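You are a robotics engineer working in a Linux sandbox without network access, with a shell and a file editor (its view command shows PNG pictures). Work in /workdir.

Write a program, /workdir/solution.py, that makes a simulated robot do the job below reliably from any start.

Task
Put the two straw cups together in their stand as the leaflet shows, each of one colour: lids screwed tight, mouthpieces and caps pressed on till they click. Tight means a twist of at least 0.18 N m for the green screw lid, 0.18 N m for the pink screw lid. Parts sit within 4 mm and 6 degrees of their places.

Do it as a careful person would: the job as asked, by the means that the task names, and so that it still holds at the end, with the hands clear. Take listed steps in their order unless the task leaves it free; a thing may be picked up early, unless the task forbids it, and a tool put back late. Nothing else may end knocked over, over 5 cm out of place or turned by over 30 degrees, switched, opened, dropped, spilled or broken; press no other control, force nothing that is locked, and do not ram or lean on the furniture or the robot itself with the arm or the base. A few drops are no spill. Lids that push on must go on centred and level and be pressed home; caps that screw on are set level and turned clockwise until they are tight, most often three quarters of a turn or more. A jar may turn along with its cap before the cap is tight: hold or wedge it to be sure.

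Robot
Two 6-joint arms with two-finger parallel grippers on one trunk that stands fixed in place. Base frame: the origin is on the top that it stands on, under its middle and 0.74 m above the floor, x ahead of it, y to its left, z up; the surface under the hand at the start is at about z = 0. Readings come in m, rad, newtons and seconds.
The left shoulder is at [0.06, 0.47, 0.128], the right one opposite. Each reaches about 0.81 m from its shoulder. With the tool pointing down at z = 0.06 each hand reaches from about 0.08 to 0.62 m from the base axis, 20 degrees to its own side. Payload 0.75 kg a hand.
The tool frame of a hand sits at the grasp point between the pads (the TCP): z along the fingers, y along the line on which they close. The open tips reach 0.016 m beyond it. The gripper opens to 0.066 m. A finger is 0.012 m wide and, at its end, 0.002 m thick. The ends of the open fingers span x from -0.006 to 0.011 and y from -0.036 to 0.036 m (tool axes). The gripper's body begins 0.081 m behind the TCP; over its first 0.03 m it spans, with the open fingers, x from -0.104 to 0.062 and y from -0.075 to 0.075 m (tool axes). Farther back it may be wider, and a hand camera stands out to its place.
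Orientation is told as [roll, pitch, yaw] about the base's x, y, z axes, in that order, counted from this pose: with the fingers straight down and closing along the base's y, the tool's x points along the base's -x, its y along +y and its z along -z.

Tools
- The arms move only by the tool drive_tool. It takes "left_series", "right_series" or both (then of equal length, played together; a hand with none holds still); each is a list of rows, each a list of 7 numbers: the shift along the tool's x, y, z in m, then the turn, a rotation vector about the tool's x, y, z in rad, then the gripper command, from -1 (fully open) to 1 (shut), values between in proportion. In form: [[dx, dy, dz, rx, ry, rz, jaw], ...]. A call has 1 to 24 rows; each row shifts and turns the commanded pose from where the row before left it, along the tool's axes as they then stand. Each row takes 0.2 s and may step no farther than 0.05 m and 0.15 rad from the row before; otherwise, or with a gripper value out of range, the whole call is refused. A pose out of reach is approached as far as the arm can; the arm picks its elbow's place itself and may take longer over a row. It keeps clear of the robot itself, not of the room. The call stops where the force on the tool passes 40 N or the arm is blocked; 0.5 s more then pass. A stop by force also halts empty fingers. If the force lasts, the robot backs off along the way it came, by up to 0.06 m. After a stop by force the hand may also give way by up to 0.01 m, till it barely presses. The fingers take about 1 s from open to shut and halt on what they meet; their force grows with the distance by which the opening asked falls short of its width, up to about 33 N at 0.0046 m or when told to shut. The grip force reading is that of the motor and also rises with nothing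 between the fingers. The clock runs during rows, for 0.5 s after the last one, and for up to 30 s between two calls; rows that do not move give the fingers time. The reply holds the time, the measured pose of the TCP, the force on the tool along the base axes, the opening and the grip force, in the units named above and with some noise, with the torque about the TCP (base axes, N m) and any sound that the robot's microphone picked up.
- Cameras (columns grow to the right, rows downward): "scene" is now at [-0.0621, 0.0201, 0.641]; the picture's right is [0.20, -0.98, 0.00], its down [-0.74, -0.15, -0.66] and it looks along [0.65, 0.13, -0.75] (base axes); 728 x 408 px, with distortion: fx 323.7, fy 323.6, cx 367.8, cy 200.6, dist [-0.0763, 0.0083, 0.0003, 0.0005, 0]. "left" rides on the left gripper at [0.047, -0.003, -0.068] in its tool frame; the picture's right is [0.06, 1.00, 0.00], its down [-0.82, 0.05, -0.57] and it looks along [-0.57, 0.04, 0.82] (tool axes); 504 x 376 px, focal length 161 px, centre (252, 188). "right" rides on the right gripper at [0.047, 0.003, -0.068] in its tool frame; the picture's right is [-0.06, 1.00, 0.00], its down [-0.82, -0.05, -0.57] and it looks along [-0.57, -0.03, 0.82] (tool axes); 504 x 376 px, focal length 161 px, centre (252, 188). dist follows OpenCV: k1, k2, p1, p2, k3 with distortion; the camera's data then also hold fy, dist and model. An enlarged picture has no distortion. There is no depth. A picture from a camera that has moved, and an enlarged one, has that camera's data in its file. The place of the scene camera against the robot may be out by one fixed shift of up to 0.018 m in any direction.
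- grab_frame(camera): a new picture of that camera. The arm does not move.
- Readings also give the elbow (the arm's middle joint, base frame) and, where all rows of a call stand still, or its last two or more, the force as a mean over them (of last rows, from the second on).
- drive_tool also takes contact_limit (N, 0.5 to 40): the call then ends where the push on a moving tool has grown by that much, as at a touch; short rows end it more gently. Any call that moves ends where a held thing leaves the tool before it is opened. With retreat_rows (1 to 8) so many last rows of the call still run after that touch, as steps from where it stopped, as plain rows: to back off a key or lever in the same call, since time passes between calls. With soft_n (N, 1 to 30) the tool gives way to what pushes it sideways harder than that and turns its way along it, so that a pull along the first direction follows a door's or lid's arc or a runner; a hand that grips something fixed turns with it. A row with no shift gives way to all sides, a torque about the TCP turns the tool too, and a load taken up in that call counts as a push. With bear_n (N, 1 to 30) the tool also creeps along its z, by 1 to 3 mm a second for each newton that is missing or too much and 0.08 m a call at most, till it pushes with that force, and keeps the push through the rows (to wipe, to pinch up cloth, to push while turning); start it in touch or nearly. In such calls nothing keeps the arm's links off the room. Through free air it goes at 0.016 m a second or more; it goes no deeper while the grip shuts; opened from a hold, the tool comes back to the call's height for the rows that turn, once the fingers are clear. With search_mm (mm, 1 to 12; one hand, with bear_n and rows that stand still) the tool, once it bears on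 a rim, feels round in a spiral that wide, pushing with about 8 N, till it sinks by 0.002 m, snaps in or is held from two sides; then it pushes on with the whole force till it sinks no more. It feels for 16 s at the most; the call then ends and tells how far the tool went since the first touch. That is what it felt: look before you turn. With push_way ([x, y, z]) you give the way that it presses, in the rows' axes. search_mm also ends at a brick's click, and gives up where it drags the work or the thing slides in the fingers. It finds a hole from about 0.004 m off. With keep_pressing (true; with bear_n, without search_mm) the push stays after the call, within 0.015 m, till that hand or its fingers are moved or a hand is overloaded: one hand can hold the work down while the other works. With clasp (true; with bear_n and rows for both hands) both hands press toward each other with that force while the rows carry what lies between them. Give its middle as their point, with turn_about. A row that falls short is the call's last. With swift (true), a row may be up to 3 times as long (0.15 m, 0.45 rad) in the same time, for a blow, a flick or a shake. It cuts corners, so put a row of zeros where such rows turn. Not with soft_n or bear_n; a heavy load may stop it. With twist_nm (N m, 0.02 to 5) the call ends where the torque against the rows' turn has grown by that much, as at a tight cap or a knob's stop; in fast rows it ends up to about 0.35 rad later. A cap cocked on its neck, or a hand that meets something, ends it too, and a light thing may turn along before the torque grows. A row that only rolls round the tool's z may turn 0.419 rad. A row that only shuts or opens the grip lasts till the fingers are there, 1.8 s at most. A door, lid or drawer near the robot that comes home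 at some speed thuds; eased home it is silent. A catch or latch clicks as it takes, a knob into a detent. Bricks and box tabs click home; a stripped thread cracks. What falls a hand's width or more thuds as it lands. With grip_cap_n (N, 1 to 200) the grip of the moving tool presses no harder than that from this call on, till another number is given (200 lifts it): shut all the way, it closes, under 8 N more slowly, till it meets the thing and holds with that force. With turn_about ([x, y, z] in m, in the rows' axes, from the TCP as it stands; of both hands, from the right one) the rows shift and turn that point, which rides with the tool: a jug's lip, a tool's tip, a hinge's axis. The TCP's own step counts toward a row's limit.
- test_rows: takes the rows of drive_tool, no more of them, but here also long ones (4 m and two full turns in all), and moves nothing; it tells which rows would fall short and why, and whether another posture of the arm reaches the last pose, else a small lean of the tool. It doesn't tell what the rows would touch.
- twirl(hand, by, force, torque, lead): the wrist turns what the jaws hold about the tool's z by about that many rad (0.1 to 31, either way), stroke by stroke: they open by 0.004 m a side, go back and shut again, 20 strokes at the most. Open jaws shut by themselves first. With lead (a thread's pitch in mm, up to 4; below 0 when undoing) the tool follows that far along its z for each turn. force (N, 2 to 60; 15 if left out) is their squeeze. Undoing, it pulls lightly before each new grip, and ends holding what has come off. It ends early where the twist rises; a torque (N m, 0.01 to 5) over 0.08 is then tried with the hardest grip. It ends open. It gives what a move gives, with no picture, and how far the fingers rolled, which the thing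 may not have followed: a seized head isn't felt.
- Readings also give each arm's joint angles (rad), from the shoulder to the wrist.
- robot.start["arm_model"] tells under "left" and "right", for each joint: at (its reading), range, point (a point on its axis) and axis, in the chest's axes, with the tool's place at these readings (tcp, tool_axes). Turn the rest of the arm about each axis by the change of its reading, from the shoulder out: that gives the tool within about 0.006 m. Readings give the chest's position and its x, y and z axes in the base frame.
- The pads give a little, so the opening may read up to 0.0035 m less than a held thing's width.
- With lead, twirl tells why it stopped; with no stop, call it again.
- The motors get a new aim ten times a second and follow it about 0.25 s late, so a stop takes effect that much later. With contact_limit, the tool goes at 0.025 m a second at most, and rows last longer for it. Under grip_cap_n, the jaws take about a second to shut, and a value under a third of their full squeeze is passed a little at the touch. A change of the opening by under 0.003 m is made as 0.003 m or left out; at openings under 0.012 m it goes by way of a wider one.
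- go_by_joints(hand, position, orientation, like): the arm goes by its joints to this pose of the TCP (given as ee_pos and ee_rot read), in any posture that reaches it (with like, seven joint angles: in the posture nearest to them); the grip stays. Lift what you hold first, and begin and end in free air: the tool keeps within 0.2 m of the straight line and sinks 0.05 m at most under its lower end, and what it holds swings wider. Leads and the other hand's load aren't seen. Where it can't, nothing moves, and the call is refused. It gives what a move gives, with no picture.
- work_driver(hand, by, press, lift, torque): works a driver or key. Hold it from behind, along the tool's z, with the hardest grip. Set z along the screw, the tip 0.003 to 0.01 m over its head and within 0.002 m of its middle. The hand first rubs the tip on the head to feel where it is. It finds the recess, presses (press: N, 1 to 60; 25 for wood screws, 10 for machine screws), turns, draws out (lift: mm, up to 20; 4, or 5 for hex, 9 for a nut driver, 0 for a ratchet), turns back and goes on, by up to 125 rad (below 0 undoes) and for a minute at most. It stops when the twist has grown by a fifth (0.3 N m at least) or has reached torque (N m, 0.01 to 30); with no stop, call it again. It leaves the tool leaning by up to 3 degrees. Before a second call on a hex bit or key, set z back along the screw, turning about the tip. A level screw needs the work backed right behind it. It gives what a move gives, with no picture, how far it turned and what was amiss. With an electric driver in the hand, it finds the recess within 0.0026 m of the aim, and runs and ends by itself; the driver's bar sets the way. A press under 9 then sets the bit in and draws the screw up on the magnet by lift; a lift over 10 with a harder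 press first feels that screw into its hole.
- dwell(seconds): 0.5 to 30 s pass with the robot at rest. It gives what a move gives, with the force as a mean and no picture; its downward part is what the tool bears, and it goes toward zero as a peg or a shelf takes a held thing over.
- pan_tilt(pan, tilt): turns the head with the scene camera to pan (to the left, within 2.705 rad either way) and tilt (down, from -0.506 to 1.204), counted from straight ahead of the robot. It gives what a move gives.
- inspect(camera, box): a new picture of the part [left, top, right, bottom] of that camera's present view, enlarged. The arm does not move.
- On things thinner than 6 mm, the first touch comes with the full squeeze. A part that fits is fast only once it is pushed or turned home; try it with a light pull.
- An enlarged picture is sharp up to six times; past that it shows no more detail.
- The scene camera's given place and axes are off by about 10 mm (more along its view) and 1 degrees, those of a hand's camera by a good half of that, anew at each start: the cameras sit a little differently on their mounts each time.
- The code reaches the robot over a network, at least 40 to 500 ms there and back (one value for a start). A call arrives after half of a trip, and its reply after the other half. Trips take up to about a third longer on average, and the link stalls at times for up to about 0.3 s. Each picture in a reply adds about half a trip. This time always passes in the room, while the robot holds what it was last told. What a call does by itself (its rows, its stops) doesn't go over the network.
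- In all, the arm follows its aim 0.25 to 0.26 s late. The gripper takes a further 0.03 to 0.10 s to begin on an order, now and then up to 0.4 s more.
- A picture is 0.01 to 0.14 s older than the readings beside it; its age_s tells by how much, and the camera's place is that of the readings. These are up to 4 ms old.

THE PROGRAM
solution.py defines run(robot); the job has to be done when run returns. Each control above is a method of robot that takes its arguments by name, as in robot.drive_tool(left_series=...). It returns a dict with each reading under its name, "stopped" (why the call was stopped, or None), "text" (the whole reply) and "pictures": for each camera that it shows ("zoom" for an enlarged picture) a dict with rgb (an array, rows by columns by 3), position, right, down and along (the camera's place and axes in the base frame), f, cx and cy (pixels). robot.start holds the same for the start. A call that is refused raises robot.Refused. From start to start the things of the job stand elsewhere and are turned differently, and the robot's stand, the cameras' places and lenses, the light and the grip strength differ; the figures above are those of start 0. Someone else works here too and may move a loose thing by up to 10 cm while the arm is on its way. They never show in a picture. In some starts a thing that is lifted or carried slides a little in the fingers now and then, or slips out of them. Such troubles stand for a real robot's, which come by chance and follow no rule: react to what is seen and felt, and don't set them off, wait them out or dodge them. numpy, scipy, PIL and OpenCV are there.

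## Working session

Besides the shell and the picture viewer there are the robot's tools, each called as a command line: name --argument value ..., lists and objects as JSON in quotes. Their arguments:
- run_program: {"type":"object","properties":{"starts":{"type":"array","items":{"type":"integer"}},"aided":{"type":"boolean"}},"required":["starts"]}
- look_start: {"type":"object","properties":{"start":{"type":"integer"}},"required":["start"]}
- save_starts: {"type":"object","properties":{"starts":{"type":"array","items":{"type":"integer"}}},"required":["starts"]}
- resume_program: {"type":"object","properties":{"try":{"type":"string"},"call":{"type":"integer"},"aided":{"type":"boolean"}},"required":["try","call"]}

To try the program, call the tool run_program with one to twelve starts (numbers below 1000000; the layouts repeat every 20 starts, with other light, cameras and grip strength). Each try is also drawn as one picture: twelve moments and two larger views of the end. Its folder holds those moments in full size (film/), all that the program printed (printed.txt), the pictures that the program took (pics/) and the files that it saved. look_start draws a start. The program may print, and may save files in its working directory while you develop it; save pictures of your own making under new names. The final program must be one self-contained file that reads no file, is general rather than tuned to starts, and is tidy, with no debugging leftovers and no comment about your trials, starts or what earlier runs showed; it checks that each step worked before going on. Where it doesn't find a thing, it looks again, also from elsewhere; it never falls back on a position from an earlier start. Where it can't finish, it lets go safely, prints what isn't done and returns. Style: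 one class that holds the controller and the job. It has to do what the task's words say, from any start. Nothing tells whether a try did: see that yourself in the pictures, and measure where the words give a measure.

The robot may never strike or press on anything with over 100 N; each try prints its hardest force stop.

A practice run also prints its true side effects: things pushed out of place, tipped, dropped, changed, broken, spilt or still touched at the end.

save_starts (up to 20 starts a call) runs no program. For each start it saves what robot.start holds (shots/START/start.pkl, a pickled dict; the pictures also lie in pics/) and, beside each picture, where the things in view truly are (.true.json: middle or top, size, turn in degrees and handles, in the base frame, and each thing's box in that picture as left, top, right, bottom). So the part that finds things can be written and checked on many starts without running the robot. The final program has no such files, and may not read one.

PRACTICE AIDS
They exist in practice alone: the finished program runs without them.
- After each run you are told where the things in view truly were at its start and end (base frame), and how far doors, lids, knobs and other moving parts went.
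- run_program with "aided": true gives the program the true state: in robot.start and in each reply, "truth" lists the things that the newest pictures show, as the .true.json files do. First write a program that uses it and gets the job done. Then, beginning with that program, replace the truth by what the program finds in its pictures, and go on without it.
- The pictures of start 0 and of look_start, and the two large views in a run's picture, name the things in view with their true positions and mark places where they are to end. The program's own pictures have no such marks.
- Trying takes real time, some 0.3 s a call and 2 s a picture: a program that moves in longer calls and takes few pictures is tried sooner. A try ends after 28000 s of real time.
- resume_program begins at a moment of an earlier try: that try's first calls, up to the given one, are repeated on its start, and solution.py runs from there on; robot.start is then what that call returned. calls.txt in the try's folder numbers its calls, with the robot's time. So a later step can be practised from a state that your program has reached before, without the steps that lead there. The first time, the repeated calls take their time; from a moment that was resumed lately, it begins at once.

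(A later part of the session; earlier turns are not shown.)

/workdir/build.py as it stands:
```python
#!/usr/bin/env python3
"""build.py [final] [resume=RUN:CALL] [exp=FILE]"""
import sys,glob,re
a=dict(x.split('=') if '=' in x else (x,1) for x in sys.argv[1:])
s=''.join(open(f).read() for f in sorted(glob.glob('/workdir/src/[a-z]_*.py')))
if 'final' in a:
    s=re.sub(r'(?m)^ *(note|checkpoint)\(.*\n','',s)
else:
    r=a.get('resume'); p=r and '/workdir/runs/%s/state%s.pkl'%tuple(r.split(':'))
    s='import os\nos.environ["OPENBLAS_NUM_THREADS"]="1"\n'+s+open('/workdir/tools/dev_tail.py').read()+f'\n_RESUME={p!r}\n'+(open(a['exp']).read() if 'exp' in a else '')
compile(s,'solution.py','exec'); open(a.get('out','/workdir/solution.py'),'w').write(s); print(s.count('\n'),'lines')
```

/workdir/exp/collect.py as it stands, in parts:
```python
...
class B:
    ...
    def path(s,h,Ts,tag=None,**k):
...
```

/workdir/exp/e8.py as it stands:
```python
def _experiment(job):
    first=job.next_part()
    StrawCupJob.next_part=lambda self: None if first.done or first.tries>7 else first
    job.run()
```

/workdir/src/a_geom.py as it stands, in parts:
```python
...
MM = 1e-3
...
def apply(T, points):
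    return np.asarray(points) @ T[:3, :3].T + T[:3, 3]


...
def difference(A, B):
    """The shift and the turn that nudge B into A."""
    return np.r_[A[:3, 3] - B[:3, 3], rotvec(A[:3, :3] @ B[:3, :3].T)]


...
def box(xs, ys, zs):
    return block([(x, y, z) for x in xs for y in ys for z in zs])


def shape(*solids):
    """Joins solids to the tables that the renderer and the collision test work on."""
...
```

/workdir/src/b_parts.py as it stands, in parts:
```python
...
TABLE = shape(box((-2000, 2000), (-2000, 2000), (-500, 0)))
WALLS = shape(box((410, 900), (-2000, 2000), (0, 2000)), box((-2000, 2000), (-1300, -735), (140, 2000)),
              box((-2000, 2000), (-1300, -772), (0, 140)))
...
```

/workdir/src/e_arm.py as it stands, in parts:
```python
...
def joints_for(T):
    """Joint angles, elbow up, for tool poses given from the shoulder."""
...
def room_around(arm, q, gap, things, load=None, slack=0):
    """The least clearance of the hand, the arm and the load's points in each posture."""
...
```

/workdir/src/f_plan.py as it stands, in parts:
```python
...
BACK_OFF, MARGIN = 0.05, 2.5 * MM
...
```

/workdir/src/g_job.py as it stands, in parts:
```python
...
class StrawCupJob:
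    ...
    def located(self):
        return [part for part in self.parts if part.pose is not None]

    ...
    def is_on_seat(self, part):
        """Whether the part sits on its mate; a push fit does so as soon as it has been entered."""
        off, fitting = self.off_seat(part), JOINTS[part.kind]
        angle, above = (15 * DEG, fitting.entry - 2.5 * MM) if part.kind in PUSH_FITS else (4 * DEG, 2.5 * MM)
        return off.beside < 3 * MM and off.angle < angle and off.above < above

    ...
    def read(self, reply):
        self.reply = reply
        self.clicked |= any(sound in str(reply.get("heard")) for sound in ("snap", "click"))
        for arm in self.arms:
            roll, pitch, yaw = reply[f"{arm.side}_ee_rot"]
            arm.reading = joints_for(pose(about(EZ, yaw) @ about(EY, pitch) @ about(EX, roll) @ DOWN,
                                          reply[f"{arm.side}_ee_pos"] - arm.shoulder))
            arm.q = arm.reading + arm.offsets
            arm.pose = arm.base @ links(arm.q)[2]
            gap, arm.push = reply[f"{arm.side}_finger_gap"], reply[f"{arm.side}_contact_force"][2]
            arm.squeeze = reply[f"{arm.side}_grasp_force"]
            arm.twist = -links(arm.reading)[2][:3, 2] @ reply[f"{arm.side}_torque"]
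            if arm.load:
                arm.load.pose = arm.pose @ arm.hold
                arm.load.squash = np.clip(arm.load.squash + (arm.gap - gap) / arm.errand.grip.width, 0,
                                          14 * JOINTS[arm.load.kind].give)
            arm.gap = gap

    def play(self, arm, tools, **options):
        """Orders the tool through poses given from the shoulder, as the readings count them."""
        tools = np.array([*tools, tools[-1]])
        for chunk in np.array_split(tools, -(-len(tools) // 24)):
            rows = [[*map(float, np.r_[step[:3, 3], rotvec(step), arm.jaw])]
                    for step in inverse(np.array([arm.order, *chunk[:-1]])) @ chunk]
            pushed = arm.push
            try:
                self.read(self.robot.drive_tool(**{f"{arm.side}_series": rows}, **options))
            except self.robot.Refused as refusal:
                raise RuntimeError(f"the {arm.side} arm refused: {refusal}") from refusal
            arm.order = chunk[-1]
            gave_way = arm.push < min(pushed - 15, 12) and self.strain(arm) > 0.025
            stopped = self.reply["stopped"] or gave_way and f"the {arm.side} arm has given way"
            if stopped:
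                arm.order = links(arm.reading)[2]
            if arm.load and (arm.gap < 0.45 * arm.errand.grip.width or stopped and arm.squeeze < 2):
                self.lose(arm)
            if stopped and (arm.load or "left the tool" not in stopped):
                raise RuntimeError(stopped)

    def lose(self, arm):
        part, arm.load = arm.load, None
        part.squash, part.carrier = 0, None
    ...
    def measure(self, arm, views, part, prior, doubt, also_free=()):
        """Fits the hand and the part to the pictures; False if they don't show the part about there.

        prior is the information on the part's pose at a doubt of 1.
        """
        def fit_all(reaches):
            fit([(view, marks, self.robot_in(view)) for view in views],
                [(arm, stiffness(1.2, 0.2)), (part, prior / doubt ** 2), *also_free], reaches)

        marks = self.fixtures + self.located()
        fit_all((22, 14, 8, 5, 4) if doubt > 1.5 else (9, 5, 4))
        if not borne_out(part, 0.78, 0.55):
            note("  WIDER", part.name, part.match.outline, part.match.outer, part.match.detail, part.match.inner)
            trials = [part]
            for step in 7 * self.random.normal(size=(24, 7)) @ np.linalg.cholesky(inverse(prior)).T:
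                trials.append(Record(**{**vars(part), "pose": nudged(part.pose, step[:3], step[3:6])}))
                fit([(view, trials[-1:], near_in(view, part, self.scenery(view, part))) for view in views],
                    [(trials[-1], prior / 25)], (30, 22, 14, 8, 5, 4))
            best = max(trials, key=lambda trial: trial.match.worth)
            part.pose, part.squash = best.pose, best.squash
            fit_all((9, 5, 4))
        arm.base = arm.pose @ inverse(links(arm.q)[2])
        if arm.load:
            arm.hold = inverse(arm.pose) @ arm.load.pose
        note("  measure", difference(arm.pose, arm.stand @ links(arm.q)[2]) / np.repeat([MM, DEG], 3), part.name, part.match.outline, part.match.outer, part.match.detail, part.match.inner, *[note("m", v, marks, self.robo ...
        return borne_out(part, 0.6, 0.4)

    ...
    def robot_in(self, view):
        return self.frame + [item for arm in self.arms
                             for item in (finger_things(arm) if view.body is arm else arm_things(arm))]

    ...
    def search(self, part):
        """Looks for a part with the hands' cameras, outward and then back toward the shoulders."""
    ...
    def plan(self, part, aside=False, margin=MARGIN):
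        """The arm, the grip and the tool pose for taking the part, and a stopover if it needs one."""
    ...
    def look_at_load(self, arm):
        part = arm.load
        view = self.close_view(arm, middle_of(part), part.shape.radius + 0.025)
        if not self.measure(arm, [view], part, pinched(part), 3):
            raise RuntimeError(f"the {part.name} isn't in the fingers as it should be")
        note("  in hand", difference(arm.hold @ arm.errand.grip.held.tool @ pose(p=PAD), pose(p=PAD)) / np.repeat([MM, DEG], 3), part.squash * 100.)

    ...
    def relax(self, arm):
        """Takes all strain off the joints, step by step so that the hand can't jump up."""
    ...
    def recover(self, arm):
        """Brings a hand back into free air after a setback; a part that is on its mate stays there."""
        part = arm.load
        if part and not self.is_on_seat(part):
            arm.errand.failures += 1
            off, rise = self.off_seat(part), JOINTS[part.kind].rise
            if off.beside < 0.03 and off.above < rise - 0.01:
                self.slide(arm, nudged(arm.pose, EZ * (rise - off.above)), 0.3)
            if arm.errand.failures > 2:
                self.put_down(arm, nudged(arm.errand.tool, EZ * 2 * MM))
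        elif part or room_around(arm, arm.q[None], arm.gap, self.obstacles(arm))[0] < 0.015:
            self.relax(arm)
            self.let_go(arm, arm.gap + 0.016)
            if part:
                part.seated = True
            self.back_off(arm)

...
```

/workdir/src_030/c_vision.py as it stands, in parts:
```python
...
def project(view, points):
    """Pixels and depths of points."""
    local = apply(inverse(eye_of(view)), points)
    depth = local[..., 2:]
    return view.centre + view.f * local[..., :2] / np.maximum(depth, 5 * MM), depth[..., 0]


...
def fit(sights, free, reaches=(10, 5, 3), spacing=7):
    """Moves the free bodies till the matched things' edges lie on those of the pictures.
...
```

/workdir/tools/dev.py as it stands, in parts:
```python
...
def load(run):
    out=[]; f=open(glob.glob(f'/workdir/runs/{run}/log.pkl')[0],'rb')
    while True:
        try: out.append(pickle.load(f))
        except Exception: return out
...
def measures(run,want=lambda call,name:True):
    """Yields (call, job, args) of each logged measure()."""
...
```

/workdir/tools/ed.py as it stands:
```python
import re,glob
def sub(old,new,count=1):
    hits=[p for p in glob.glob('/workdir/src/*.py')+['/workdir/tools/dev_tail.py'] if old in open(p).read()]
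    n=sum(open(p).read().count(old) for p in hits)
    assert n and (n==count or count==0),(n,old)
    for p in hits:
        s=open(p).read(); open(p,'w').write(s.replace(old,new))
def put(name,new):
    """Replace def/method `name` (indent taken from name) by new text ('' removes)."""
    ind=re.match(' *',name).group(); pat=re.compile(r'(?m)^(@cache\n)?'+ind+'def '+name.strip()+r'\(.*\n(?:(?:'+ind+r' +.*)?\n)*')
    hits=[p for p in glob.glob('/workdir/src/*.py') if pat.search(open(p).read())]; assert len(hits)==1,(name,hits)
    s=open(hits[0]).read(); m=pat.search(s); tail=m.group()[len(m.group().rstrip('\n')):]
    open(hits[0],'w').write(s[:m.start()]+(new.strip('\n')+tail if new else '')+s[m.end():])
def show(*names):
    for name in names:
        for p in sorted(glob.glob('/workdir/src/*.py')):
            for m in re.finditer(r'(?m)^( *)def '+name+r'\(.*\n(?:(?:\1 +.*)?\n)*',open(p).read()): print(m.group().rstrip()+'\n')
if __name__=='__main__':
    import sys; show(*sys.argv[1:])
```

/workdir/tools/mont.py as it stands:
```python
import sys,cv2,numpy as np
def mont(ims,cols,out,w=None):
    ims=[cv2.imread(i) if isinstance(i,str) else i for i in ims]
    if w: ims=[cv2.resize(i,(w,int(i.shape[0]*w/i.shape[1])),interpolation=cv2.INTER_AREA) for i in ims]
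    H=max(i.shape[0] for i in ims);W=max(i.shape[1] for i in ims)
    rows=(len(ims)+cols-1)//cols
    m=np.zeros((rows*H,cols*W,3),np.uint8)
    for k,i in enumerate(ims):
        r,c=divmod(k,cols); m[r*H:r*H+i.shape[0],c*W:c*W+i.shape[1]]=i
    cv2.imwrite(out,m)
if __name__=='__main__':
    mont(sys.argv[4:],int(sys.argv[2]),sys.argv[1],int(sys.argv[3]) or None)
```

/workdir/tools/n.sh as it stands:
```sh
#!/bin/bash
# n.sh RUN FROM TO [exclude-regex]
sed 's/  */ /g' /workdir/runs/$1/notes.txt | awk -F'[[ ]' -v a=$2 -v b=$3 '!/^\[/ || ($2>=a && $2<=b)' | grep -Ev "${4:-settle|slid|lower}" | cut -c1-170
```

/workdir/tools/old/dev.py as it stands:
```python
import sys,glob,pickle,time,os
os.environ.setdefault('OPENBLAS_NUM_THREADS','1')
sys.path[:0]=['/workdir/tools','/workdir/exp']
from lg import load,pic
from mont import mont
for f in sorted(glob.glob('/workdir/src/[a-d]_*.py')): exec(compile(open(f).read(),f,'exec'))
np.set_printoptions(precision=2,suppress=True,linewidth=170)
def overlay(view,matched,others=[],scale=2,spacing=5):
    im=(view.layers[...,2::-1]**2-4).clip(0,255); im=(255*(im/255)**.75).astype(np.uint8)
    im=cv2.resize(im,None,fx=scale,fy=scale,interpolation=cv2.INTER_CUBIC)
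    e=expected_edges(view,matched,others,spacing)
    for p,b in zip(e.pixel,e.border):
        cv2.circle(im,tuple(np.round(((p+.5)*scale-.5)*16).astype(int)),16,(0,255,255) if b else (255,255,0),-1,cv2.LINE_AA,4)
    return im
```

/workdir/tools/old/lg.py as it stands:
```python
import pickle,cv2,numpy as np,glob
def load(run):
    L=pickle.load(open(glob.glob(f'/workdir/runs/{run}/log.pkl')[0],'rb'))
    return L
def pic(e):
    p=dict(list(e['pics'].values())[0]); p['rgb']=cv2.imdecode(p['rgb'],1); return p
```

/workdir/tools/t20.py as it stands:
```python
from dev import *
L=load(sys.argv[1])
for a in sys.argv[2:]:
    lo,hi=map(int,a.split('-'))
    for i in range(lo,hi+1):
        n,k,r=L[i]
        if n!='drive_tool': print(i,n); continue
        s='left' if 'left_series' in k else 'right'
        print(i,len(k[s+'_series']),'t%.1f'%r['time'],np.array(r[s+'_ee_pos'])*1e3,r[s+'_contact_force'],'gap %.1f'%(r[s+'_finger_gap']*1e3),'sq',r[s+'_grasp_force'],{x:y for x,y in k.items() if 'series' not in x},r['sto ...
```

```bash
cd /workdir; tools/n.sh 040_start214 0 400 | cut -c1-190 | head -100; ls runs/040_start214 | head -60
```

```text
[66 o0] checkpoint 0
[71 o0] stand [ 0.04 -0.06 0. -0. -0. 0.1 ]
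[75 o2] found green cup [750.54 243.8 29.08] 86.73 False 0.51 0.00 1.00
[76 o3] plan green cup left 6.46 1.50 2.80 inf tilt 32.69 100.00 (STOPOVER [ 0.08 -0.07 0.03] 87.00) 58.60 66.00 0
[79 o3] WIDER green cup 0.26 149 0.00 48
[79 o5] measure [ 0.69 -0.04 -0.32 0.03 -0. -0.05] green cup 0.45 137 0.00 13 
[79 o5] rival [748. 259.8 31.61] 87.59 -48.00 -25.10
[79 o5] TROUBLE the green cup is gone
[82 o5] checkpoint 174.30
[87 o5] stand [ 0.04 -0.06 0. -0. -0. 0.09]
[95 o9] found green cup [749.04 264.18 28.93] 88.45 True 0.91 0.02 0.89
[96 o10] plan green cup left 1.26 0.00 0.52 0.74 tilt 34.64 70.00 52.00 65.00 0
[99 o10] WIDER green cup 0.67 144 0.32 59
[99 o12] measure [-0.19 -0.22 1.45 -0.16 -0.02 0.03] green cup 0.66 143 0.33 57 
[99 o12] rival [749.34 259.96 28.78] 87.72 4.30 3.50
[99 o12] TROUBLE the green cup is gone
[99 o12] checkpoint 201.50
[104 o12] stand [ 0.04 -0.06 0. -0. -0. 0.09]
[112 o16] found green cup [750.68 263.77 28.61] 87.57 True 0.92 0.01 0.95
[113 o17] plan green cup left 1.21 0.00 0.53 0.68 tilt 34.15 70.00 52.00 65.00 0
[116 o17] WIDER green cup 0.68 145 0.47 79
[116 o19] measure [0.29 0.74 0.07 0.24 0.01 0.57] green cup 0.68 146 0.46 79 
[116 o19] rival [750.17 260.33 28.23] 87.62 9.30 10.30
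[116 o19] TROUBLE the green cup is gone
[116 o19] checkpoint 236.00
[121 o19] stand [ 0.04 -0.06 0. -0. -0. 0.1 ]
[129 o23] found green cup [748.44 264.31 28.91] 87.65 True 0.92 0.02 0.95
[130 o24] plan green cup left 1.25 0.00 0.51 0.74 tilt 34.19 70.00 52.00 65.00 0
[133 o24] WIDER green cup 0.67 144 0.29 55
[133 o26] measure [-0.6 -0.38 1.97 -0.15 -0.01 0. ] green cup 0.68 145 0.32 57 
[133 o26] rival [749.49 259.98 28.68] 87.75 6.30 5.70
[133 o26] TROUBLE the green cup is gone
[133 o26] checkpoint 266.60
[138 o26] stand [ 0.04 -0.06 0. -0. -0. 0.09]
[146 o30] found green cup [748.65 263.96 28.89] 88.08 True 0.91 0.02 0.95
[147 o31] plan green cup left 1.41 0.00 0.91 0.50 tilt 39.97 60.00 52.00 65.00 0
[150 o31] WIDER green cup 0.65 144 0.47 83
[150 o33] measure [ 0.8 -0.28 0.47 0.17 -0.28 0.32] green cup 0.66 145 0.49 82 
[150 o33] rival [749.91 260.18 28.41] 87.61 7.00 8.40
[150 o33] TROUBLE the green cup is gone
[150 o33] checkpoint 303.40
[155 o33] stand [ 0.04 -0.06 0. -0. -0. 0.09]
[163 o37] found green cup [748.6 264.05 28.99] 88.07 True 0.91 0.02 0.95
[164 o38] plan green cup left 1.59 0.30 0.90 0.69 tilt 34.43 70.00 52.00 65.00 0
[167 o38] WIDER green cup 0.68 146 0.43 79
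[167 o40] measure [-0.84 0.54 1.35 0.11 0.09 0.64] green cup 0.68 147 0.45 78 
[167 o40] rival [749.32 259.96 28.84] 87.58 8.10 9.40
[167 o40] TROUBLE the green cup is gone
[167 o40] checkpoint 333.80
[172 o40] stand [ 0.04 -0.06 0. -0. -0. 0.09]
[180 o44] found green cup [746.88 263.34 29.46] 89.14 True 0.91 0.03 0.95
[181 o45] plan green cup left 1.61 0.00 1.06 0.55 tilt 40.76 60.00 52.00 65.00 0
[184 o45] WIDER green cup 0.69 144 0.40 68
[184 o47] measure [-0.64 -0.09 1.53 -0.13 -0. -0.03] green cup 0.70 147 0.40 65 
[184 o47] rival [748.89 259.76 29. ] 87.60 9.80 10.90
[184 o47] pick moved [-4.56 -3.91 0.86 1.46 0.21 7.97] 4.65 7.54
[187 o47] TROUBLE stopped in row 2 (left hand): the force on the tool passed its limit at 81 N (the readings are from after the stop); the commanded pose is now the measu
[191 o47] cpu 51.20 sim 390.50
calls.txt
film
film.png
log.pkl
measures.pkl
notes.txt
o001_stock.jpg
o002_stock.jpg
o003_stock.jpg
o004_m.jpg
o005_m.jpg
o006_stock.jpg
o007_stock.jpg
o008_stock.jpg
o009_stock.jpg
o010_stock.jpg
o011_m.jpg
o012_m.jpg
o013_stock.jpg
o014_stock.jpg
o015_stock.jpg
o016_stock.jpg
o017_stock.jpg
o018_m.jpg
o019_m.jpg
o020_stock.jpg
o021_stock.jpg
o022_stock.jpg
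o023_stock.jpg
o024_stock.jpg
o025_m.jpg
o026_m.jpg
o027_stock.jpg
o028_stock.jpg
o029_stock.jpg
o030_stock.jpg
o031_stock.jpg
o032_m.jpg
o033_m.jpg
o034_stock.jpg
o035_stock.jpg
o036_stock.jpg
o037_stock.jpg
o038_stock.jpg
o039_m.jpg
o040_m.jpg
o041_stock.jpg
o042_stock.jpg
o043_stock.jpg
o044_stock.jpg
o045_stock.jpg
o046_m.jpg
o047_m.jpg
pics
printed.txt
solution.py
state116.pkl
state133.pkl
state150.pkl
state167.pkl
```

View /workdir/runs/040_start214/film.png

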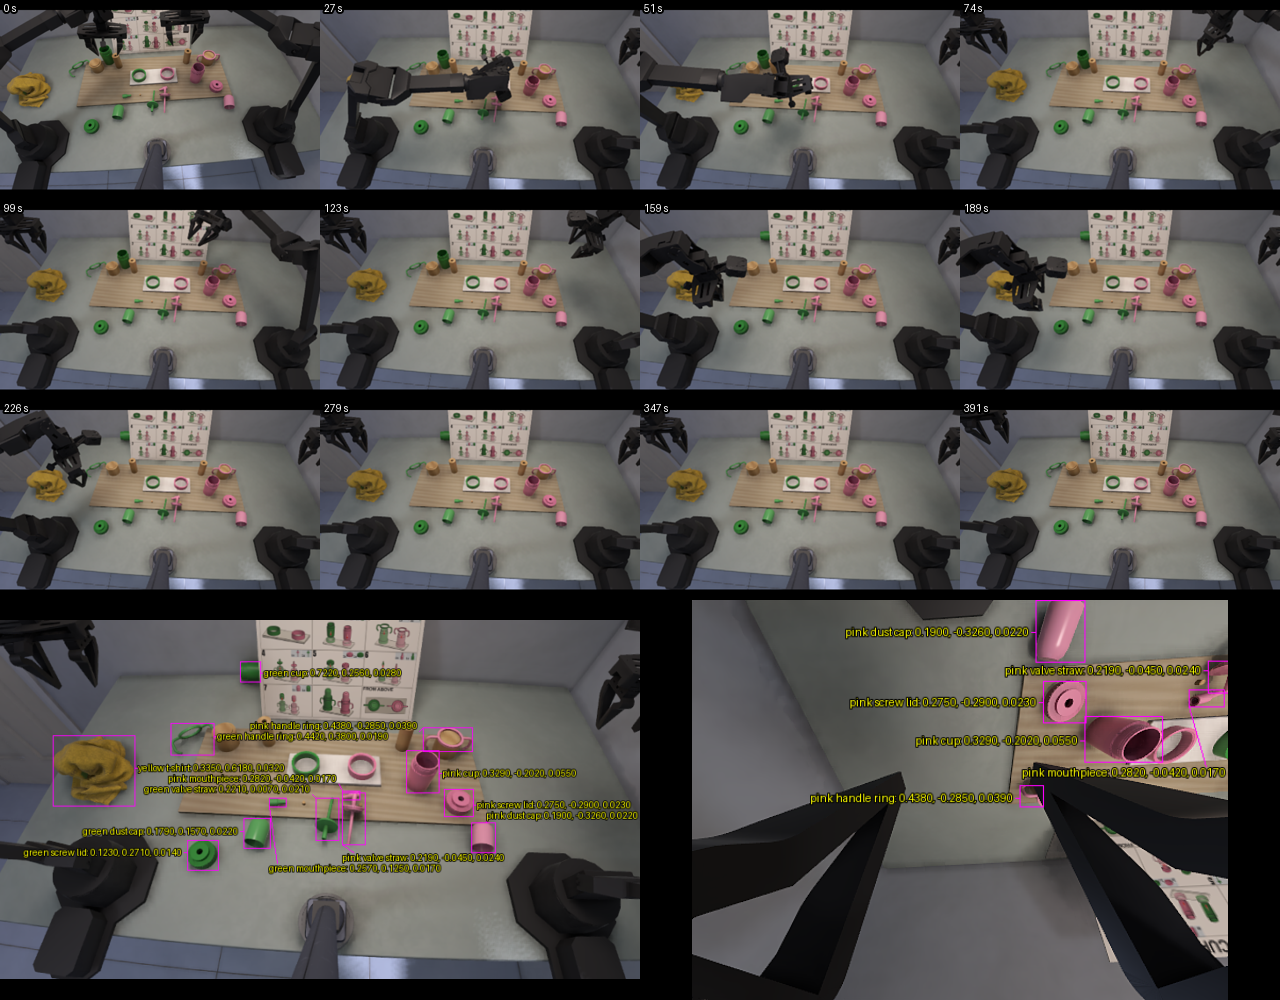

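```bash
cd /workdir/tools; python3 t20.py 040_start214 116-124 | cut -c1-200; python3 - <<'E'
from dev import *
for call,j,args in measures('040_start214',lambda c,n:c==184):
    arm,views,part=args[:3]; ims=[]
    for v in views:
        im=overlay(v,[part,j.leaflet],scale=1.5)
        for x,c in ((.38,(0,255,0)),(.40,(0,0,255)),(.422,(255,0,0))):
            for q in project(v,apply(j.board.pose,np.array([(x,y,0) for y in np.arange(0,.5,.02)])))[0]:
                cv2.circle(im,tuple((q*1.5).clip(-1e4,1e4).astype(int)),2,c,-1)
        ims.append(cv2.resize(im,None,fx=560/im.shape[0],fy=560/im.shape[0]))
    cv2.imwrite('/tmp/a.png',np.hstack(ims)); print(j.board.pose, arm.pose)
L=load('040_start214')
print(np.round(L[121][1]['left_series'],4)); print(L[121][2]['text'][:900])
print([t for t in L[121][2]['truth'] if 'leaf' in t['name'] or t['name']=='green cup'])
E
```

```text
116 18 t370.3 [707.  349.7  84.1] [-10.0, 0.4, 0.1] gap 65.9 sq 0.0 {} None None
117 inspect
118 grab_frame
119 6 t378.1 [714.5 327.3  61. ] [6.7, -0.8, -0.2] gap 65.9 sq 0.0 {} None None
120 5 t379.8 [717.8 326.1  57.6] [-32.4, 7.6, 12.4] gap 63.2 sq 0.1 {} None None
121 2 t381.1 [716.7 325.   59.5] [-4.4, -0.3, -1.3] gap 62.9 sq 0.0 {} stopped in row 2 (left hand): the force on the tool passed its limit at 81 N (the readings are from after the stop); the commande
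122 3 t382.4 [711.  316.4  62.7] [-12.0, 1.9, 0.0] gap 62.9 sq 0.0 {} None None
123 3 t383.7 [711.3 315.9  63. ] [-1.1, 0.0, 1.6] gap 65.9 sq 0.1 {} None None
124 8 t385.9 [693.2 325.  106.1] [12.7, -2.2, -1.3] gap 65.9 sq 0.0 {} None None
[[ 1.    0.01 -0.    0.39]
 [-0.01  1.    0.    0.01]
 [ 0.   -0.    1.    0.  ]
 [ 0.    0.    0.    1.  ]] [[-0.33 -0.87  0.37  0.73]
 [-0.84  0.1  -0.53  0.34]
 [ 0.43 -0.48 -0.76  0.07]
 [ 0.    0.    0.    1.  ]]
[[ 0.   -0.    0.   -0.   -0.    0.   -0.97]
 [ 0.   -0.   -0.   -0.   -0.    0.   -0.97]]
time: 381.1
left_ee_pos: [0.7167, 0.325, 0.0595]
left_ee_rot: [-0.627, 0.473, 1.365]
left_contact_force: [-4.4, -0.3, -1.3]
left_torque: [0.0, -0.17, 0.03]
left_finger_gap: 0.0629
left_grasp_force: 0.0
left_joint angles: [0.087, 0.871, 0.0, 0.942, 0.654, 0.801, 1.271]
left_elbow: [0.327, 0.447, 0.276]
right_ee_pos: [0.2785, -0.4688, 0.288]
right_ee_rot: [0.033, -0.012, 0.009]
right_contact_force: [-0.4, -0.1, 0.1]
right_torque: [-0.02, 0.04, 0.0]
right_finger_gap: 0.0659
right_grasp_force: 0.0
right_joint angles: [-0.024, -0.45, 0.0, 1.806, 0.035, 1.775, -0.028]
right_elbow: [-0.017, -0.4681, 0.424]
left joints allow a turn about the tool's z of: [4.538, -1.571]
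chest position: [-0.0, -0.0, 0.128]
chest axes: [[1.0, -0.0004, 0.0], [0.0004, 1.0, 0.0], [0.0, 0.0, 1.0]]
head pan, tilt: [0.049, 1.0]
stops so far: 1, the hardest at 81 N
stopped in row 2 (left hand): the force on the tool pass
[{'name': 'green cup', 'centre': [0.722, 0.256, 0.028], 'size': [0.06, 0.06, 0.092], 'yaw': 171.0, 'tilt': 87, 'foot_top_z': [-0.009, 0.066]}, {'name': 'straw cup leaflet', 'centre': [0.635, 0.0, 0.133], 'size': [0.42, 0.193, 0.265], 'yaw': -90.0, 'tilt': 0, 'foot_top_z': [0.0, 0.265]}]
```

View /tmp/a.png

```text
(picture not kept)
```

```bash
cd /workdir; grep -h ' model ' runs/03[069]_*/notes.txt | sed 's/ \+/ /g' | cut -c1-200 | python3 -c "
import sys,re,numpy as np
R=[]
for l in sys.stdin:
    a=re.findall(r'\[([-\d\. ]+)\]',l); m=np.array(a[0].split(),float); r=np.array(a[1].split(),float); R.append((np.median(r),r.max(),len(r),m))
np.set_printoptions(precision=1,suppress=True,linewidth=200)
for x in sorted(R,key=lambda x:-x[0])[:8]+sorted(R,key=lambda x:-x[0])[27:29]: print(*x)
"; cd tools; python3 - <<'E'
import pickle,glob,numpy as np
out=[]
for d in sorted(glob.glob('../runs/03[069]_*')):
    f=open(d+'/log.pkl','rb'); i=-1
    try:
        while 1:
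            n,a,r=pickle.load(f); i+=1
            if n=='drive_tool':
                s='left' if 'left_series' in a else 'right'; F=r[s+'_contact_force']
                out.append((round(np.hypot(*F[:2]),1),d[8:],i,len(a[s+'_series']),F,r[s+'_ee_pos']))
    except EOFError: pass
out.sort(reverse=True); print(len(out),np.percentile([o[0] for o in out],[50,90,99,99.9]))
for o in out[:22]: print(*o)
E
```

```text
3.6 6.19 9 [ 22.1 -14.7   3.1   0.9   0.4  -0.    1.8   0.9  -9.6  -0.1  -0.2  -0.3  -3.   -0.5   0.4   6.7   3.6  -4.7]
3.31 5.81 9 [ 20.3  -9.8  -0.1   0.1   0.6   0.  -10.1  -0.3  18.6   0.8   0.   -0.2   0.5  -0.6   0.2   0.5   1.3  -2.9]
2.91 4.54 9 [ -0.6 -14.8  -0.1   0.3  -0.1  -0.   -6.   -3.4   3.3   0.4   0.1   0.   -1.2   0.1  -0.4   1.5  -0.6  -0.7]
2.55 4.68 9 [42.4  3.1  2.2  0.9  0.3 -0.  -1.6 -0.1 -2.7  0.1  0.1 -0.3 -2.4 -0.5  0.4  6.8  3.6 -5.1]
2.38 3.51 9 [14.5  4.5  0.1  0.1  0.2 -0.  -4.5 -1.2 -3.7 -0.4 -0.3 -0.1 -0.3 -0.1  0.1  0.9 -0.1 -1.4]
2.37 3.99 9 [ 1.8  0.4  0.8  0.2  0.4 -0.   1.1  2.7 -2.7  0.3 -0.3 -0.1 -0.3 -0.  -0.   0.9 -0.1 -1.8]
2.33 4.16 9 [-6.4 -6.8  2.1  0.   0.2 -0.  -4.6 -0.6 -2.7 -0.6 -0.4 -0.  -0.9  0.1  0.3 -0.8  0.1 -0.2]
2.19 5.7 9 [13.8 -0.4  0.8  0.2  0.1  0.   5.6  7.  -5.9 -0.4 -0.3 -0.1  1.  -0.3  0.1 -0.7  0.2 -0.2]
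1.67 3.48 9 [ 6.2 -7.2  0.5 -0.1  0.1  0.  -3.2  3.9  6.5  0.2  0.3  0.2  0.6 -0.1  0.  -1.2  2.3  3.7]
1.6 4.97 9 [25.6 10.2  1.2 -0.1  0.  -0.  -3.3 -4.2  4.6 -0.2  0.5  0.1 -0.2  0.1  0.2 -0.8  0.2  0.4]
16964 [ 2.6     8.6    12.7    14.5037]
16.3 030_start12 554 2 [9.1, 13.5, 2.2] [0.3612, -0.0173, 0.1357]
15.9 039_start212 555 5 [8.6, 13.4, 2.6] [0.3613, -0.0172, 0.1416]
15.7 039_start212 564 2 [8.5, 13.2, 1.8] [0.3597, -0.0174, 0.1345]
15.5 036_start205 485 2 [8.3, 13.1, 3.4] [0.3606, 0.0288, 0.1667]
15.4 039_start218 602 5 [7.6, 13.4, 2.6] [0.3562, -0.0112, 0.1423]
15.3 039_start212 565 3 [8.2, 12.9, 2.5] [0.3596, -0.0174, 0.1347]
15.3 036_start205 855 8 [9.8, -11.7, 5.6] [0.3597, 0.0404, 0.2376]
15.3 036_start205 494 2 [8.9, 12.5, 1.7] [0.3606, 0.0283, 0.1577]
15.1 039_start218 608 2 [8.4, 12.6, 2.7] [0.3552, -0.0114, 0.139]
14.9 036_start205 482 2 [9.0, 11.9, 3.0] [0.3609, 0.029, 0.1692]
14.9 030_start12 552 2 [8.2, 12.5, 2.5] [0.3612, -0.0172, 0.1391]
14.7 039_start218 735 2 [10.7, 10.1, 0.8] [0.3651, -0.0214, 0.1653]
14.7 039_start218 605 2 [9.1, 11.6, 3.6] [0.356, -0.0117, 0.1419]
14.7 036_start203 547 3 [8.5, -12.0, 1.5] [0.3601, 0.0377, 0.1369]
14.6 039_start218 606 2 [7.8, 12.4, 0.8] [0.3552, -0.0118, 0.1412]
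14.6 039_start213 369 5 [8.1, -12.2, 3.5] [0.315, 0.0192, 0.1739]
14.6 036_start203 541 5 [8.8, -11.7, 2.0] [0.3612, 0.0375, 0.1406]
14.5 036_start203 546 2 [9.2, -11.2, 1.5] [0.3605, 0.0381, 0.1367]
14.4 036_start203 488 2 [8.6, 11.6, 2.0] [0.3591, 0.0313, 0.173]
14.4 030_start12 555 2 [7.9, 12.0, 1.4] [0.3605, -0.0183, 0.1353]
14.3 036_start205 491 2 [7.8, 12.0, 2.1] [0.3606, 0.0287, 0.1603]
14.2 039_start216 266 6 [9.5, -10.5, -0.9] [0.4617, 0.1331, 0.0417]
```

```bash
cd /workdir/tools; cat ms.py; PYTHONPATH=. python3 - <<'E'
from ed import *
sub('box((410, 900)','box((385, 900)')
sub('''            gap, arm.push = reply[f"{arm.side}_finger_gap"], reply[f"{arm.side}_contact_force"][2]
            arm.squeeze = reply[f"{arm.side}_grasp_force"]
''','''            gap, force = reply[f"{arm.side}_finger_gap"], reply[f"{arm.side}_contact_force"]
            arm.push, arm.shove, arm.squeeze = force[2], np.hypot(*force[:2]), reply[f"{arm.side}_grasp_force"]
''')
sub('''            pushed = arm.push
''','''            pushed, shoved = arm.push, arm.shove
''')
sub('''                raise RuntimeError(stopped)
''','''                raise RuntimeError(stopped)
            if arm.shove > max(shoved + 2, 23):
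                raise RuntimeError(f"the {arm.side} hand has met something")
''')
sub('''        part = arm.load
        if part and not self.is_on_seat(part):
''','''        part, is_caught = arm.load, arm.shove > 20
        if is_caught:
            self.relax(arm)
        if part and not self.is_on_seat(part):
''')
sub('''        elif part or room_around(''','''        elif part or is_caught or room_around(''')
E
cat > t26.py <<'E'
from dev import *
import dev,copy
dev.note=lambda *a:None
src=open('/workdir/src/g_job.py').read()
import re,textwrap
m=textwrap.dedent(re.search(r'(?s)    def measure.*?\n\n    def ',src).group(0)[:-9]).replace("fit_all((9, 5, 4))","fit_all((22, 14, 8, 5, 4))")
exec(m,vars(dev))
for g in sys.argv[1:]:
  for d in sorted(glob.glob('/workdir/runs/'+g)):
    run=os.path.basename(d); W={int(c) for c in re.findall(r'\[(\d+) o\d+\] +WIDER',open(d+'/notes.txt').read())}
    if not W: continue
    for (call,j,a),(_,j2,a2) in zip(measures(run,lambda c,n:c in W),measures(run,lambda c,n:c in W)):
        r=j.measure(*a); r2=dev.measure(j2,*a2); p,p2=a[2],a2[2]
        print(run[4:],call,p.name,r,r2,'%.2f %.2f | %.2f %.2f'%(p.match.outline,p.match.detail,p2.match.outline,p2.match.detail),(difference(a2[0].pose,a[0].pose)/U).round(1),flush=True)
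E
timeout 560 python3 t26.py '040_*' '039_*' '036_*'
```

```text
from dev import *
import dev; W=[]; dev.note=lambda t,*a:W.append(1) if 'WIDER' in t else None
run=sys.argv[1]; out=[]
for call,j,args in measures(run):
    W.clear(); ok=j.measure(*args); p=args[2]; m=p.match
    out.append((run,call,p.kind,len(args[1]),p.carrier is args[0],ok,len(W),m.outline,m.outer,m.detail,m.inner))
pickle.dump(out,open(f'/tmp/ms_{run}.pkl','wb'))
start214 79 green cup False False 0.45 0.00 | 0.45 0.00 [-0.1  0.1 -0.1 -0.  -0.   0. ]
start214 99 green cup True True 0.66 0.33 | 0.66 0.33 [-0.  0. -0. -0. -0.  0.]
start214 116 green cup True True 0.68 0.46 | 0.67 0.46 [-0.  0.  0.  0.  0. -0.]
start214 133 green cup True True 0.68 0.32 | 0.68 0.32 [-0. -0. -0. -0. -0.  0.]
start214 150 green cup True True 0.66 0.49 | 0.65 0.49 [-0.  0. -0.  0.  0.  0.]
start214 167 green cup True True 0.68 0.45 | 0.68 0.45 [-0.  0.  0. -0.  0. -0.]
start214 184 green cup True True 0.70 0.40 | 0.70 0.40 [-0. -0. -0. -0. -0.  0.]
start213 606 green mouthpiece True True 1.00 0.00 | 1.00 0.00 [-0. -0. -0. -0.  0. -0.]
start213 713 pink mouthpiece False False 0.00 0.00 | 0.00 0.00 [ 0.  0.  0. -0. -0. -0.]
start215 594 green mouthpiece False False 0.00 0.00 | 0.00 0.00 [ 0. -0.  0.  0. -0. -0.]
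start218 898 pink dust cap True True 0.73 0.76 | 0.73 0.76 [-0. -0. -0.  0. -0. -0.]
start200 67 green cup True True 0.76 0.92 | 0.76 0.92 [ 0.  0. -0. -0.  0.  0.]
start203 101 green cup True True 0.69 0.89 | 0.70 0.88 [ 0. -0. -0.  0. -0. -0.]
start204 626 pink screw lid False False 0.05 0.12 | 0.04 0.23 [-0.1  0.1  0.  -0.  -0.  -0. ]
start204 634 pink screw lid True True 0.65 0.70 | 0.66 0.71 [-0. -0. -0.  0. -0.  0.]
start204 642 pink screw lid False False 0.28 0.18 | 0.28 0.18 [ 0. -0. -0.  0. -0.  0.]
start204 655 pink screw lid True True 0.47 0.18 | 0.47 0.20 [-0.1  0.3 -0.3 -0.  -0.1 -0.1]
start204 670 pink screw lid False False 0.00 0.42 | 0.04 0.29 [ 0.1  0.2 -0.1 -0.   0.   0. ]
start204 685 pink screw lid False False 0.11 0.35 | 0.00 0.29 [ 0.1 -0.1  0.1 -0.   0.   0. ]
start204 701 pink screw lid False False 0.00 0.32 | 0.11 0.36 [ 0.   0.  -0.1 -0.  -0.  -0. ]
start204 717 pink screw lid False False 0.15 0.27 | 0.10 0.19 [-0.   0.2 -0.1 -0.  -0.  -0. ]
start204 745 pink screw lid True True 0.65 0.49 | 0.66 0.51 [-0.2 -0.4  0.3 -0.1  0.  -0. ]
start204 758 pink screw lid False False 0.00 0.33 | 0.04 0.25 [-0.3 -0.4 -0.3  0.1 -0.1 -0. ]
start204 763 pink screw lid False False 0.10 0.42 | 0.15 0.37 [ 0.1  0.4 -0.1  0.   0.1 -0. ]
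start204 782 pink screw lid False False 0.40 0.26 | 0.38 0.17 [-0.   0.1 -0.1 -0.  -0.   0. ]
start204 798 pink screw lid False False 0.23 0.42 | 0.21 0.39 [-0.  0. -0.  0. -0. -0.]
start207 570 green mouthpiece True True 1.00 0.92 | 1.00 0.92 [ 0. -0.  0.  0. -0. -0.]
start207 721 green dust cap False False 0.03 0.36 | 0.04 0.38 [-0.1  0.1 -0.  -0.  -0.   0. ]
```

```bash
cd /workdir/tools; python3 - <<'E'
from dev import *
for call,j,args in measures('040_start214',lambda c,n:c==184):
    j.measure(*args)
    arm,views,part=args[:3]; ims=[]
    for v in views:
        im=overlay(v,j.fixtures+j.located(),j.robot_in(v),scale=1.5)
        ims.append(cv2.resize(im,None,fx=480/im.shape[0],fy=480/im.shape[0]))
    cv2.imwrite('/tmp/a.png',np.hstack(ims))
E
cd ..; python3 tools/ed.py fit borne_out find_leaflet locate
```

```text
[0 o0]   WIDER green cup 0.69 144 0.40 68
[0 o2]   measure [-0.64 -0.09  1.53 -0.13 -0.   -0.03] green cup 0.70 147 0.40 65  
def fit(sights, free, reaches=(10, 5, 3), spacing=7):
    """Moves the free bodies till the matched things' edges lie on those of the pictures.

    sights lists (view, matched things, other things); free lists (body, prior information).
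    Each matched thing gets a match record that tells how much of its outline and its inner edges
    was found. Returns the covariance of the free poses.
    """
    bodies, size = [body for body, _ in free], 7 * len(free)
    prior, total = block_diag(*(information for _, information in free)), np.zeros(size)
    things = list({id(t): t for _, matched, others in sights for t in matched + others}.values())
    for reach in reaches:
        parts = []
        for view, matched, others in sights:
            edges = expected_edges(view, matched, others, spacing)
            rates, scale = edge_rates(view, edges, matched, bodies)
            crowd = np.maximum(np.bincount(edges.owner, minlength=1)[edges.owner] / 40, 1)
            parts.append((rates, seen_edges(view, edges, reach), np.hypot(0.4, scale * 0.1 * MM),
                          np.where(edges.hue >= 0, 1, 0.5) / crowd, edges.border,
                          np.array([id(t) for t in matched])[edges.owner]))
        rates, offsets, noise, trust, border, owner = (np.concatenate(p) for p in zip(*parts))
        step = np.zeros(size)
        for width in np.geomspace(reach / 2, max(reach / 6, 1), 6):
            target = np.clip(nearest(offsets, rates @ step), -1e3, 1e3)
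            miss = (target - rates @ step) / np.maximum(width, 2 * noise)
            weighted = rates.T * (trust / (1 + miss ** 2) ** 2 / np.maximum(noise, width / 3) ** 2)
            information = prior + weighted @ rates
            step = np.linalg.solve(information, weighted @ target - prior @ total)
        total += step
        moves = {}
        for (body, stiff), change in zip(free, step.reshape(-1, 7)):
            moves[id(body)] = nudged(body.pose, change[:3], change[3:6]) @ inverse(body.pose)
            body.pose = moves[id(body)] @ body.pose
            if stiff[6, 6] < 1e12:
                body.squash = np.clip(body.squash + change[6], 0, 0.4)
        for item in things:
            if id(item.carrier) in moves:
                item.pose = moves[id(item.carrier)] @ item.pose
    found = np.abs(nearest(offsets, rates @ step) - rates @ step) < 3.2 * noise
    for item in (t for _, matched, _ in sights for t in matched):
        outer, inner = (owner == id(item)) & border, (owner == id(item)) & ~border
        item.match = Record(outline=found[outer].sum() / max(outer.sum(), 1), outer=outer.sum(),
                            detail=found[inner].sum() / max(inner.sum(), 1), inner=inner.sum(),
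                            share=found[outer | inner].sum() / max((outer | inner).sum(), 1),
                            count=found[outer | inner].sum(),
                            worth=np.sum(found[outer] - 0.6) + 0.6 * np.sum(found[inner] - 0.5))
    return inverse(information)

def borne_out(item, outline, detail):
    """Whether about these shares of a fitted thing's outline and inner edges were found."""
    match = item.match
    return (match.outline - outline) * match.outer > -3 and (match.detail - detail) * match.inner > -6

def find_leaflet(view, board):
    """The pose of the bright sheet that leans back behind the board."""
    border = np.array([(0, y, 0, 0, 0, 1) for y in np.linspace(-0.2, 0.2, 30)]
                      + [(0, 0.21 * side, z, 0, -side, 0) for side in (1, -1) for z in np.linspace(0, 0.15, 20)])
    x, y, yaw = np.mgrid[0.12:0.26:0.003, -0.09:0.09:0.003, -0.1:0.11:0.025].reshape(3, -1)
    poses = board.pose @ pose(about(EZ, yaw) @ about(EY, 28 * DEG), np.c_[x, y, 0 * x])
    light = np.log(view.layers[..., :3].sum(-1))
    inside, outside = (sample(light, project(view, apply_each(poses, border[:, :3] + border[:, 3:] * step))[0])
                       for step in (3 * MM, -3 * MM))
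    return poses[np.clip(inside - outside, -0.1, 0.1).sum(1).argmax()]

def locate(view, parts, known, supports, leaflet):
    """Placed copies of parts of one colour that together explain the picture best."""
    weights = evidence(view, parts[0].colour, known)
    printed = covered(view, [thing("print", PRINT, leaflet.pose)]) > 0
    options = {part.name: [] for part in parts}
    before = [placed(part, part.pose) for part in parts if part.pose is not None]
    perched = guesses(view, [part for part in parts if part.ghosts], weights, printed, perched=True)
    for guess in before + guesses(view, parts, weights, printed) + perched:
        sight = (view, [guess], near_in(view, guess, known))
        fit([sight], [(guess, stiffness(6, (5, 5, 12)))], (9, 6, 4), 5)
        if set_down(view, guess, supports) and not behind(leaflet, guess):
            fit([sight], [(guess, lying(guess, 1))], (4, 3), 5)
            judge(view, guess, weights)
            if guess.seen > 0.2 and guess.missed < 0.3 and guess.worth > 0.15 * guess.area:
                options[guess.name].append(guess)
    options = [[None] + sorted(found, key=lambda g: -g.worth / g.area)[:8] for found in options.values()]
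    total = np.zeros([len(found) for found in options], np.float32)
    for i, first in enumerate(options):
        np.moveaxis(total, i, -1)[...] += [0 if a is None else a.worth - 0.1 * a.area for a in first]
        for j, second in enumerate(options[:i]):
            np.moveaxis(total, (i, j), (-2, -1))[...] -= [[conflict(a, b) for b in second] for a in first]
    return [found[k] for found, k in zip(options, np.unravel_index(total.argmax(), total.shape)) if k]
```

View /tmp/a.png

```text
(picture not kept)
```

```bash
cd /workdir/tools; PYTHONPATH=. python3 - <<'E'
from ed import *
sub('''            fit([(view, marks, self.robot_in(view)) for view in views],''','''            fit([(view, marks, self.robot_in(view) + [self.leaflet]) for view in views],''')
E
python3 - <<'E'
from dev import *
for call,j,args in measures('040_start214',lambda c,n:c in(167,184)):
    j.measure(*args)
    arm,views,part=args[:3]
    print('far edge',apply(inverse(j.board.pose)@part.pose,part.shape.points)[:,0].max()/MM)
    for w in (385,388,391):
        j.room[1].shape=shape(box((w,900),(-2000,2000),(0,2000)))
        for m in (MARGIN,0,-MARGIN):
            e=j.plan(part,False,m)
            if e:
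                q=joints_for(inverse(e.arm.stand)@e.tool)[None]
                print(w,m,'room to wall',room_around(e.arm,q,e.grip.gap,[j.room[1]])/MM,'table',room_around(e.arm,q,e.grip.gap,[j.table])/MM); break
E
```

```text
[0 o2]   measure [-0.39  0.28  0.8   0.03 -0.    0.57] green cup 0.95 104 0.85 40  
far edge 389.7102487033694
[0 o2] plan green cup left 4.08 1.50 3.69 0.39 tilt 58.76 50.00  52.00 59.00 0
385 0 room to wall [0.66] table [2.37]
[0 o2] plan green cup left 3.91 1.50 3.52 0.39 tilt 58.76 50.00  52.00 59.00 0
388 0.0025 room to wall [3.66] table [2.37]
[0 o2] plan green cup left 3.13 1.20 2.74 0.39 tilt 58.76 50.00  52.00 59.00 0
391 0.0025 room to wall [4.85] table [0.86]
[0 o4]   measure [-0.62 -0.15  1.53 -0.11 -0.   -0.05] green cup 0.98 102 0.93 29  
far edge 388.753633293522
[0 o4] plan green cup left 5.62 1.50 3.75 1.87 tilt 50.04 90.00  52.00 59.00 0
385 0.0025 room to wall [2.95] table [4.75]
[0 o4] plan green cup left 2.22 0.30 1.83 0.39 tilt 58.88 50.00  52.00 65.00 0
388 0.0025 room to wall [2.63] table [1.3]
[0 o4] plan green cup left 2.88 1.50 2.48 0.39 tilt 58.88 50.00  52.00 59.00 0
391 0.0025 room to wall [7.56] table [3.59]
```

```bash
cd /workdir; sed -i 's/box((385, 900)/box((387, 900)/' src/b_parts.py; ./build.py resume=039_start214:66 exp=exp/e8.py
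```

```text
2054 lines
```

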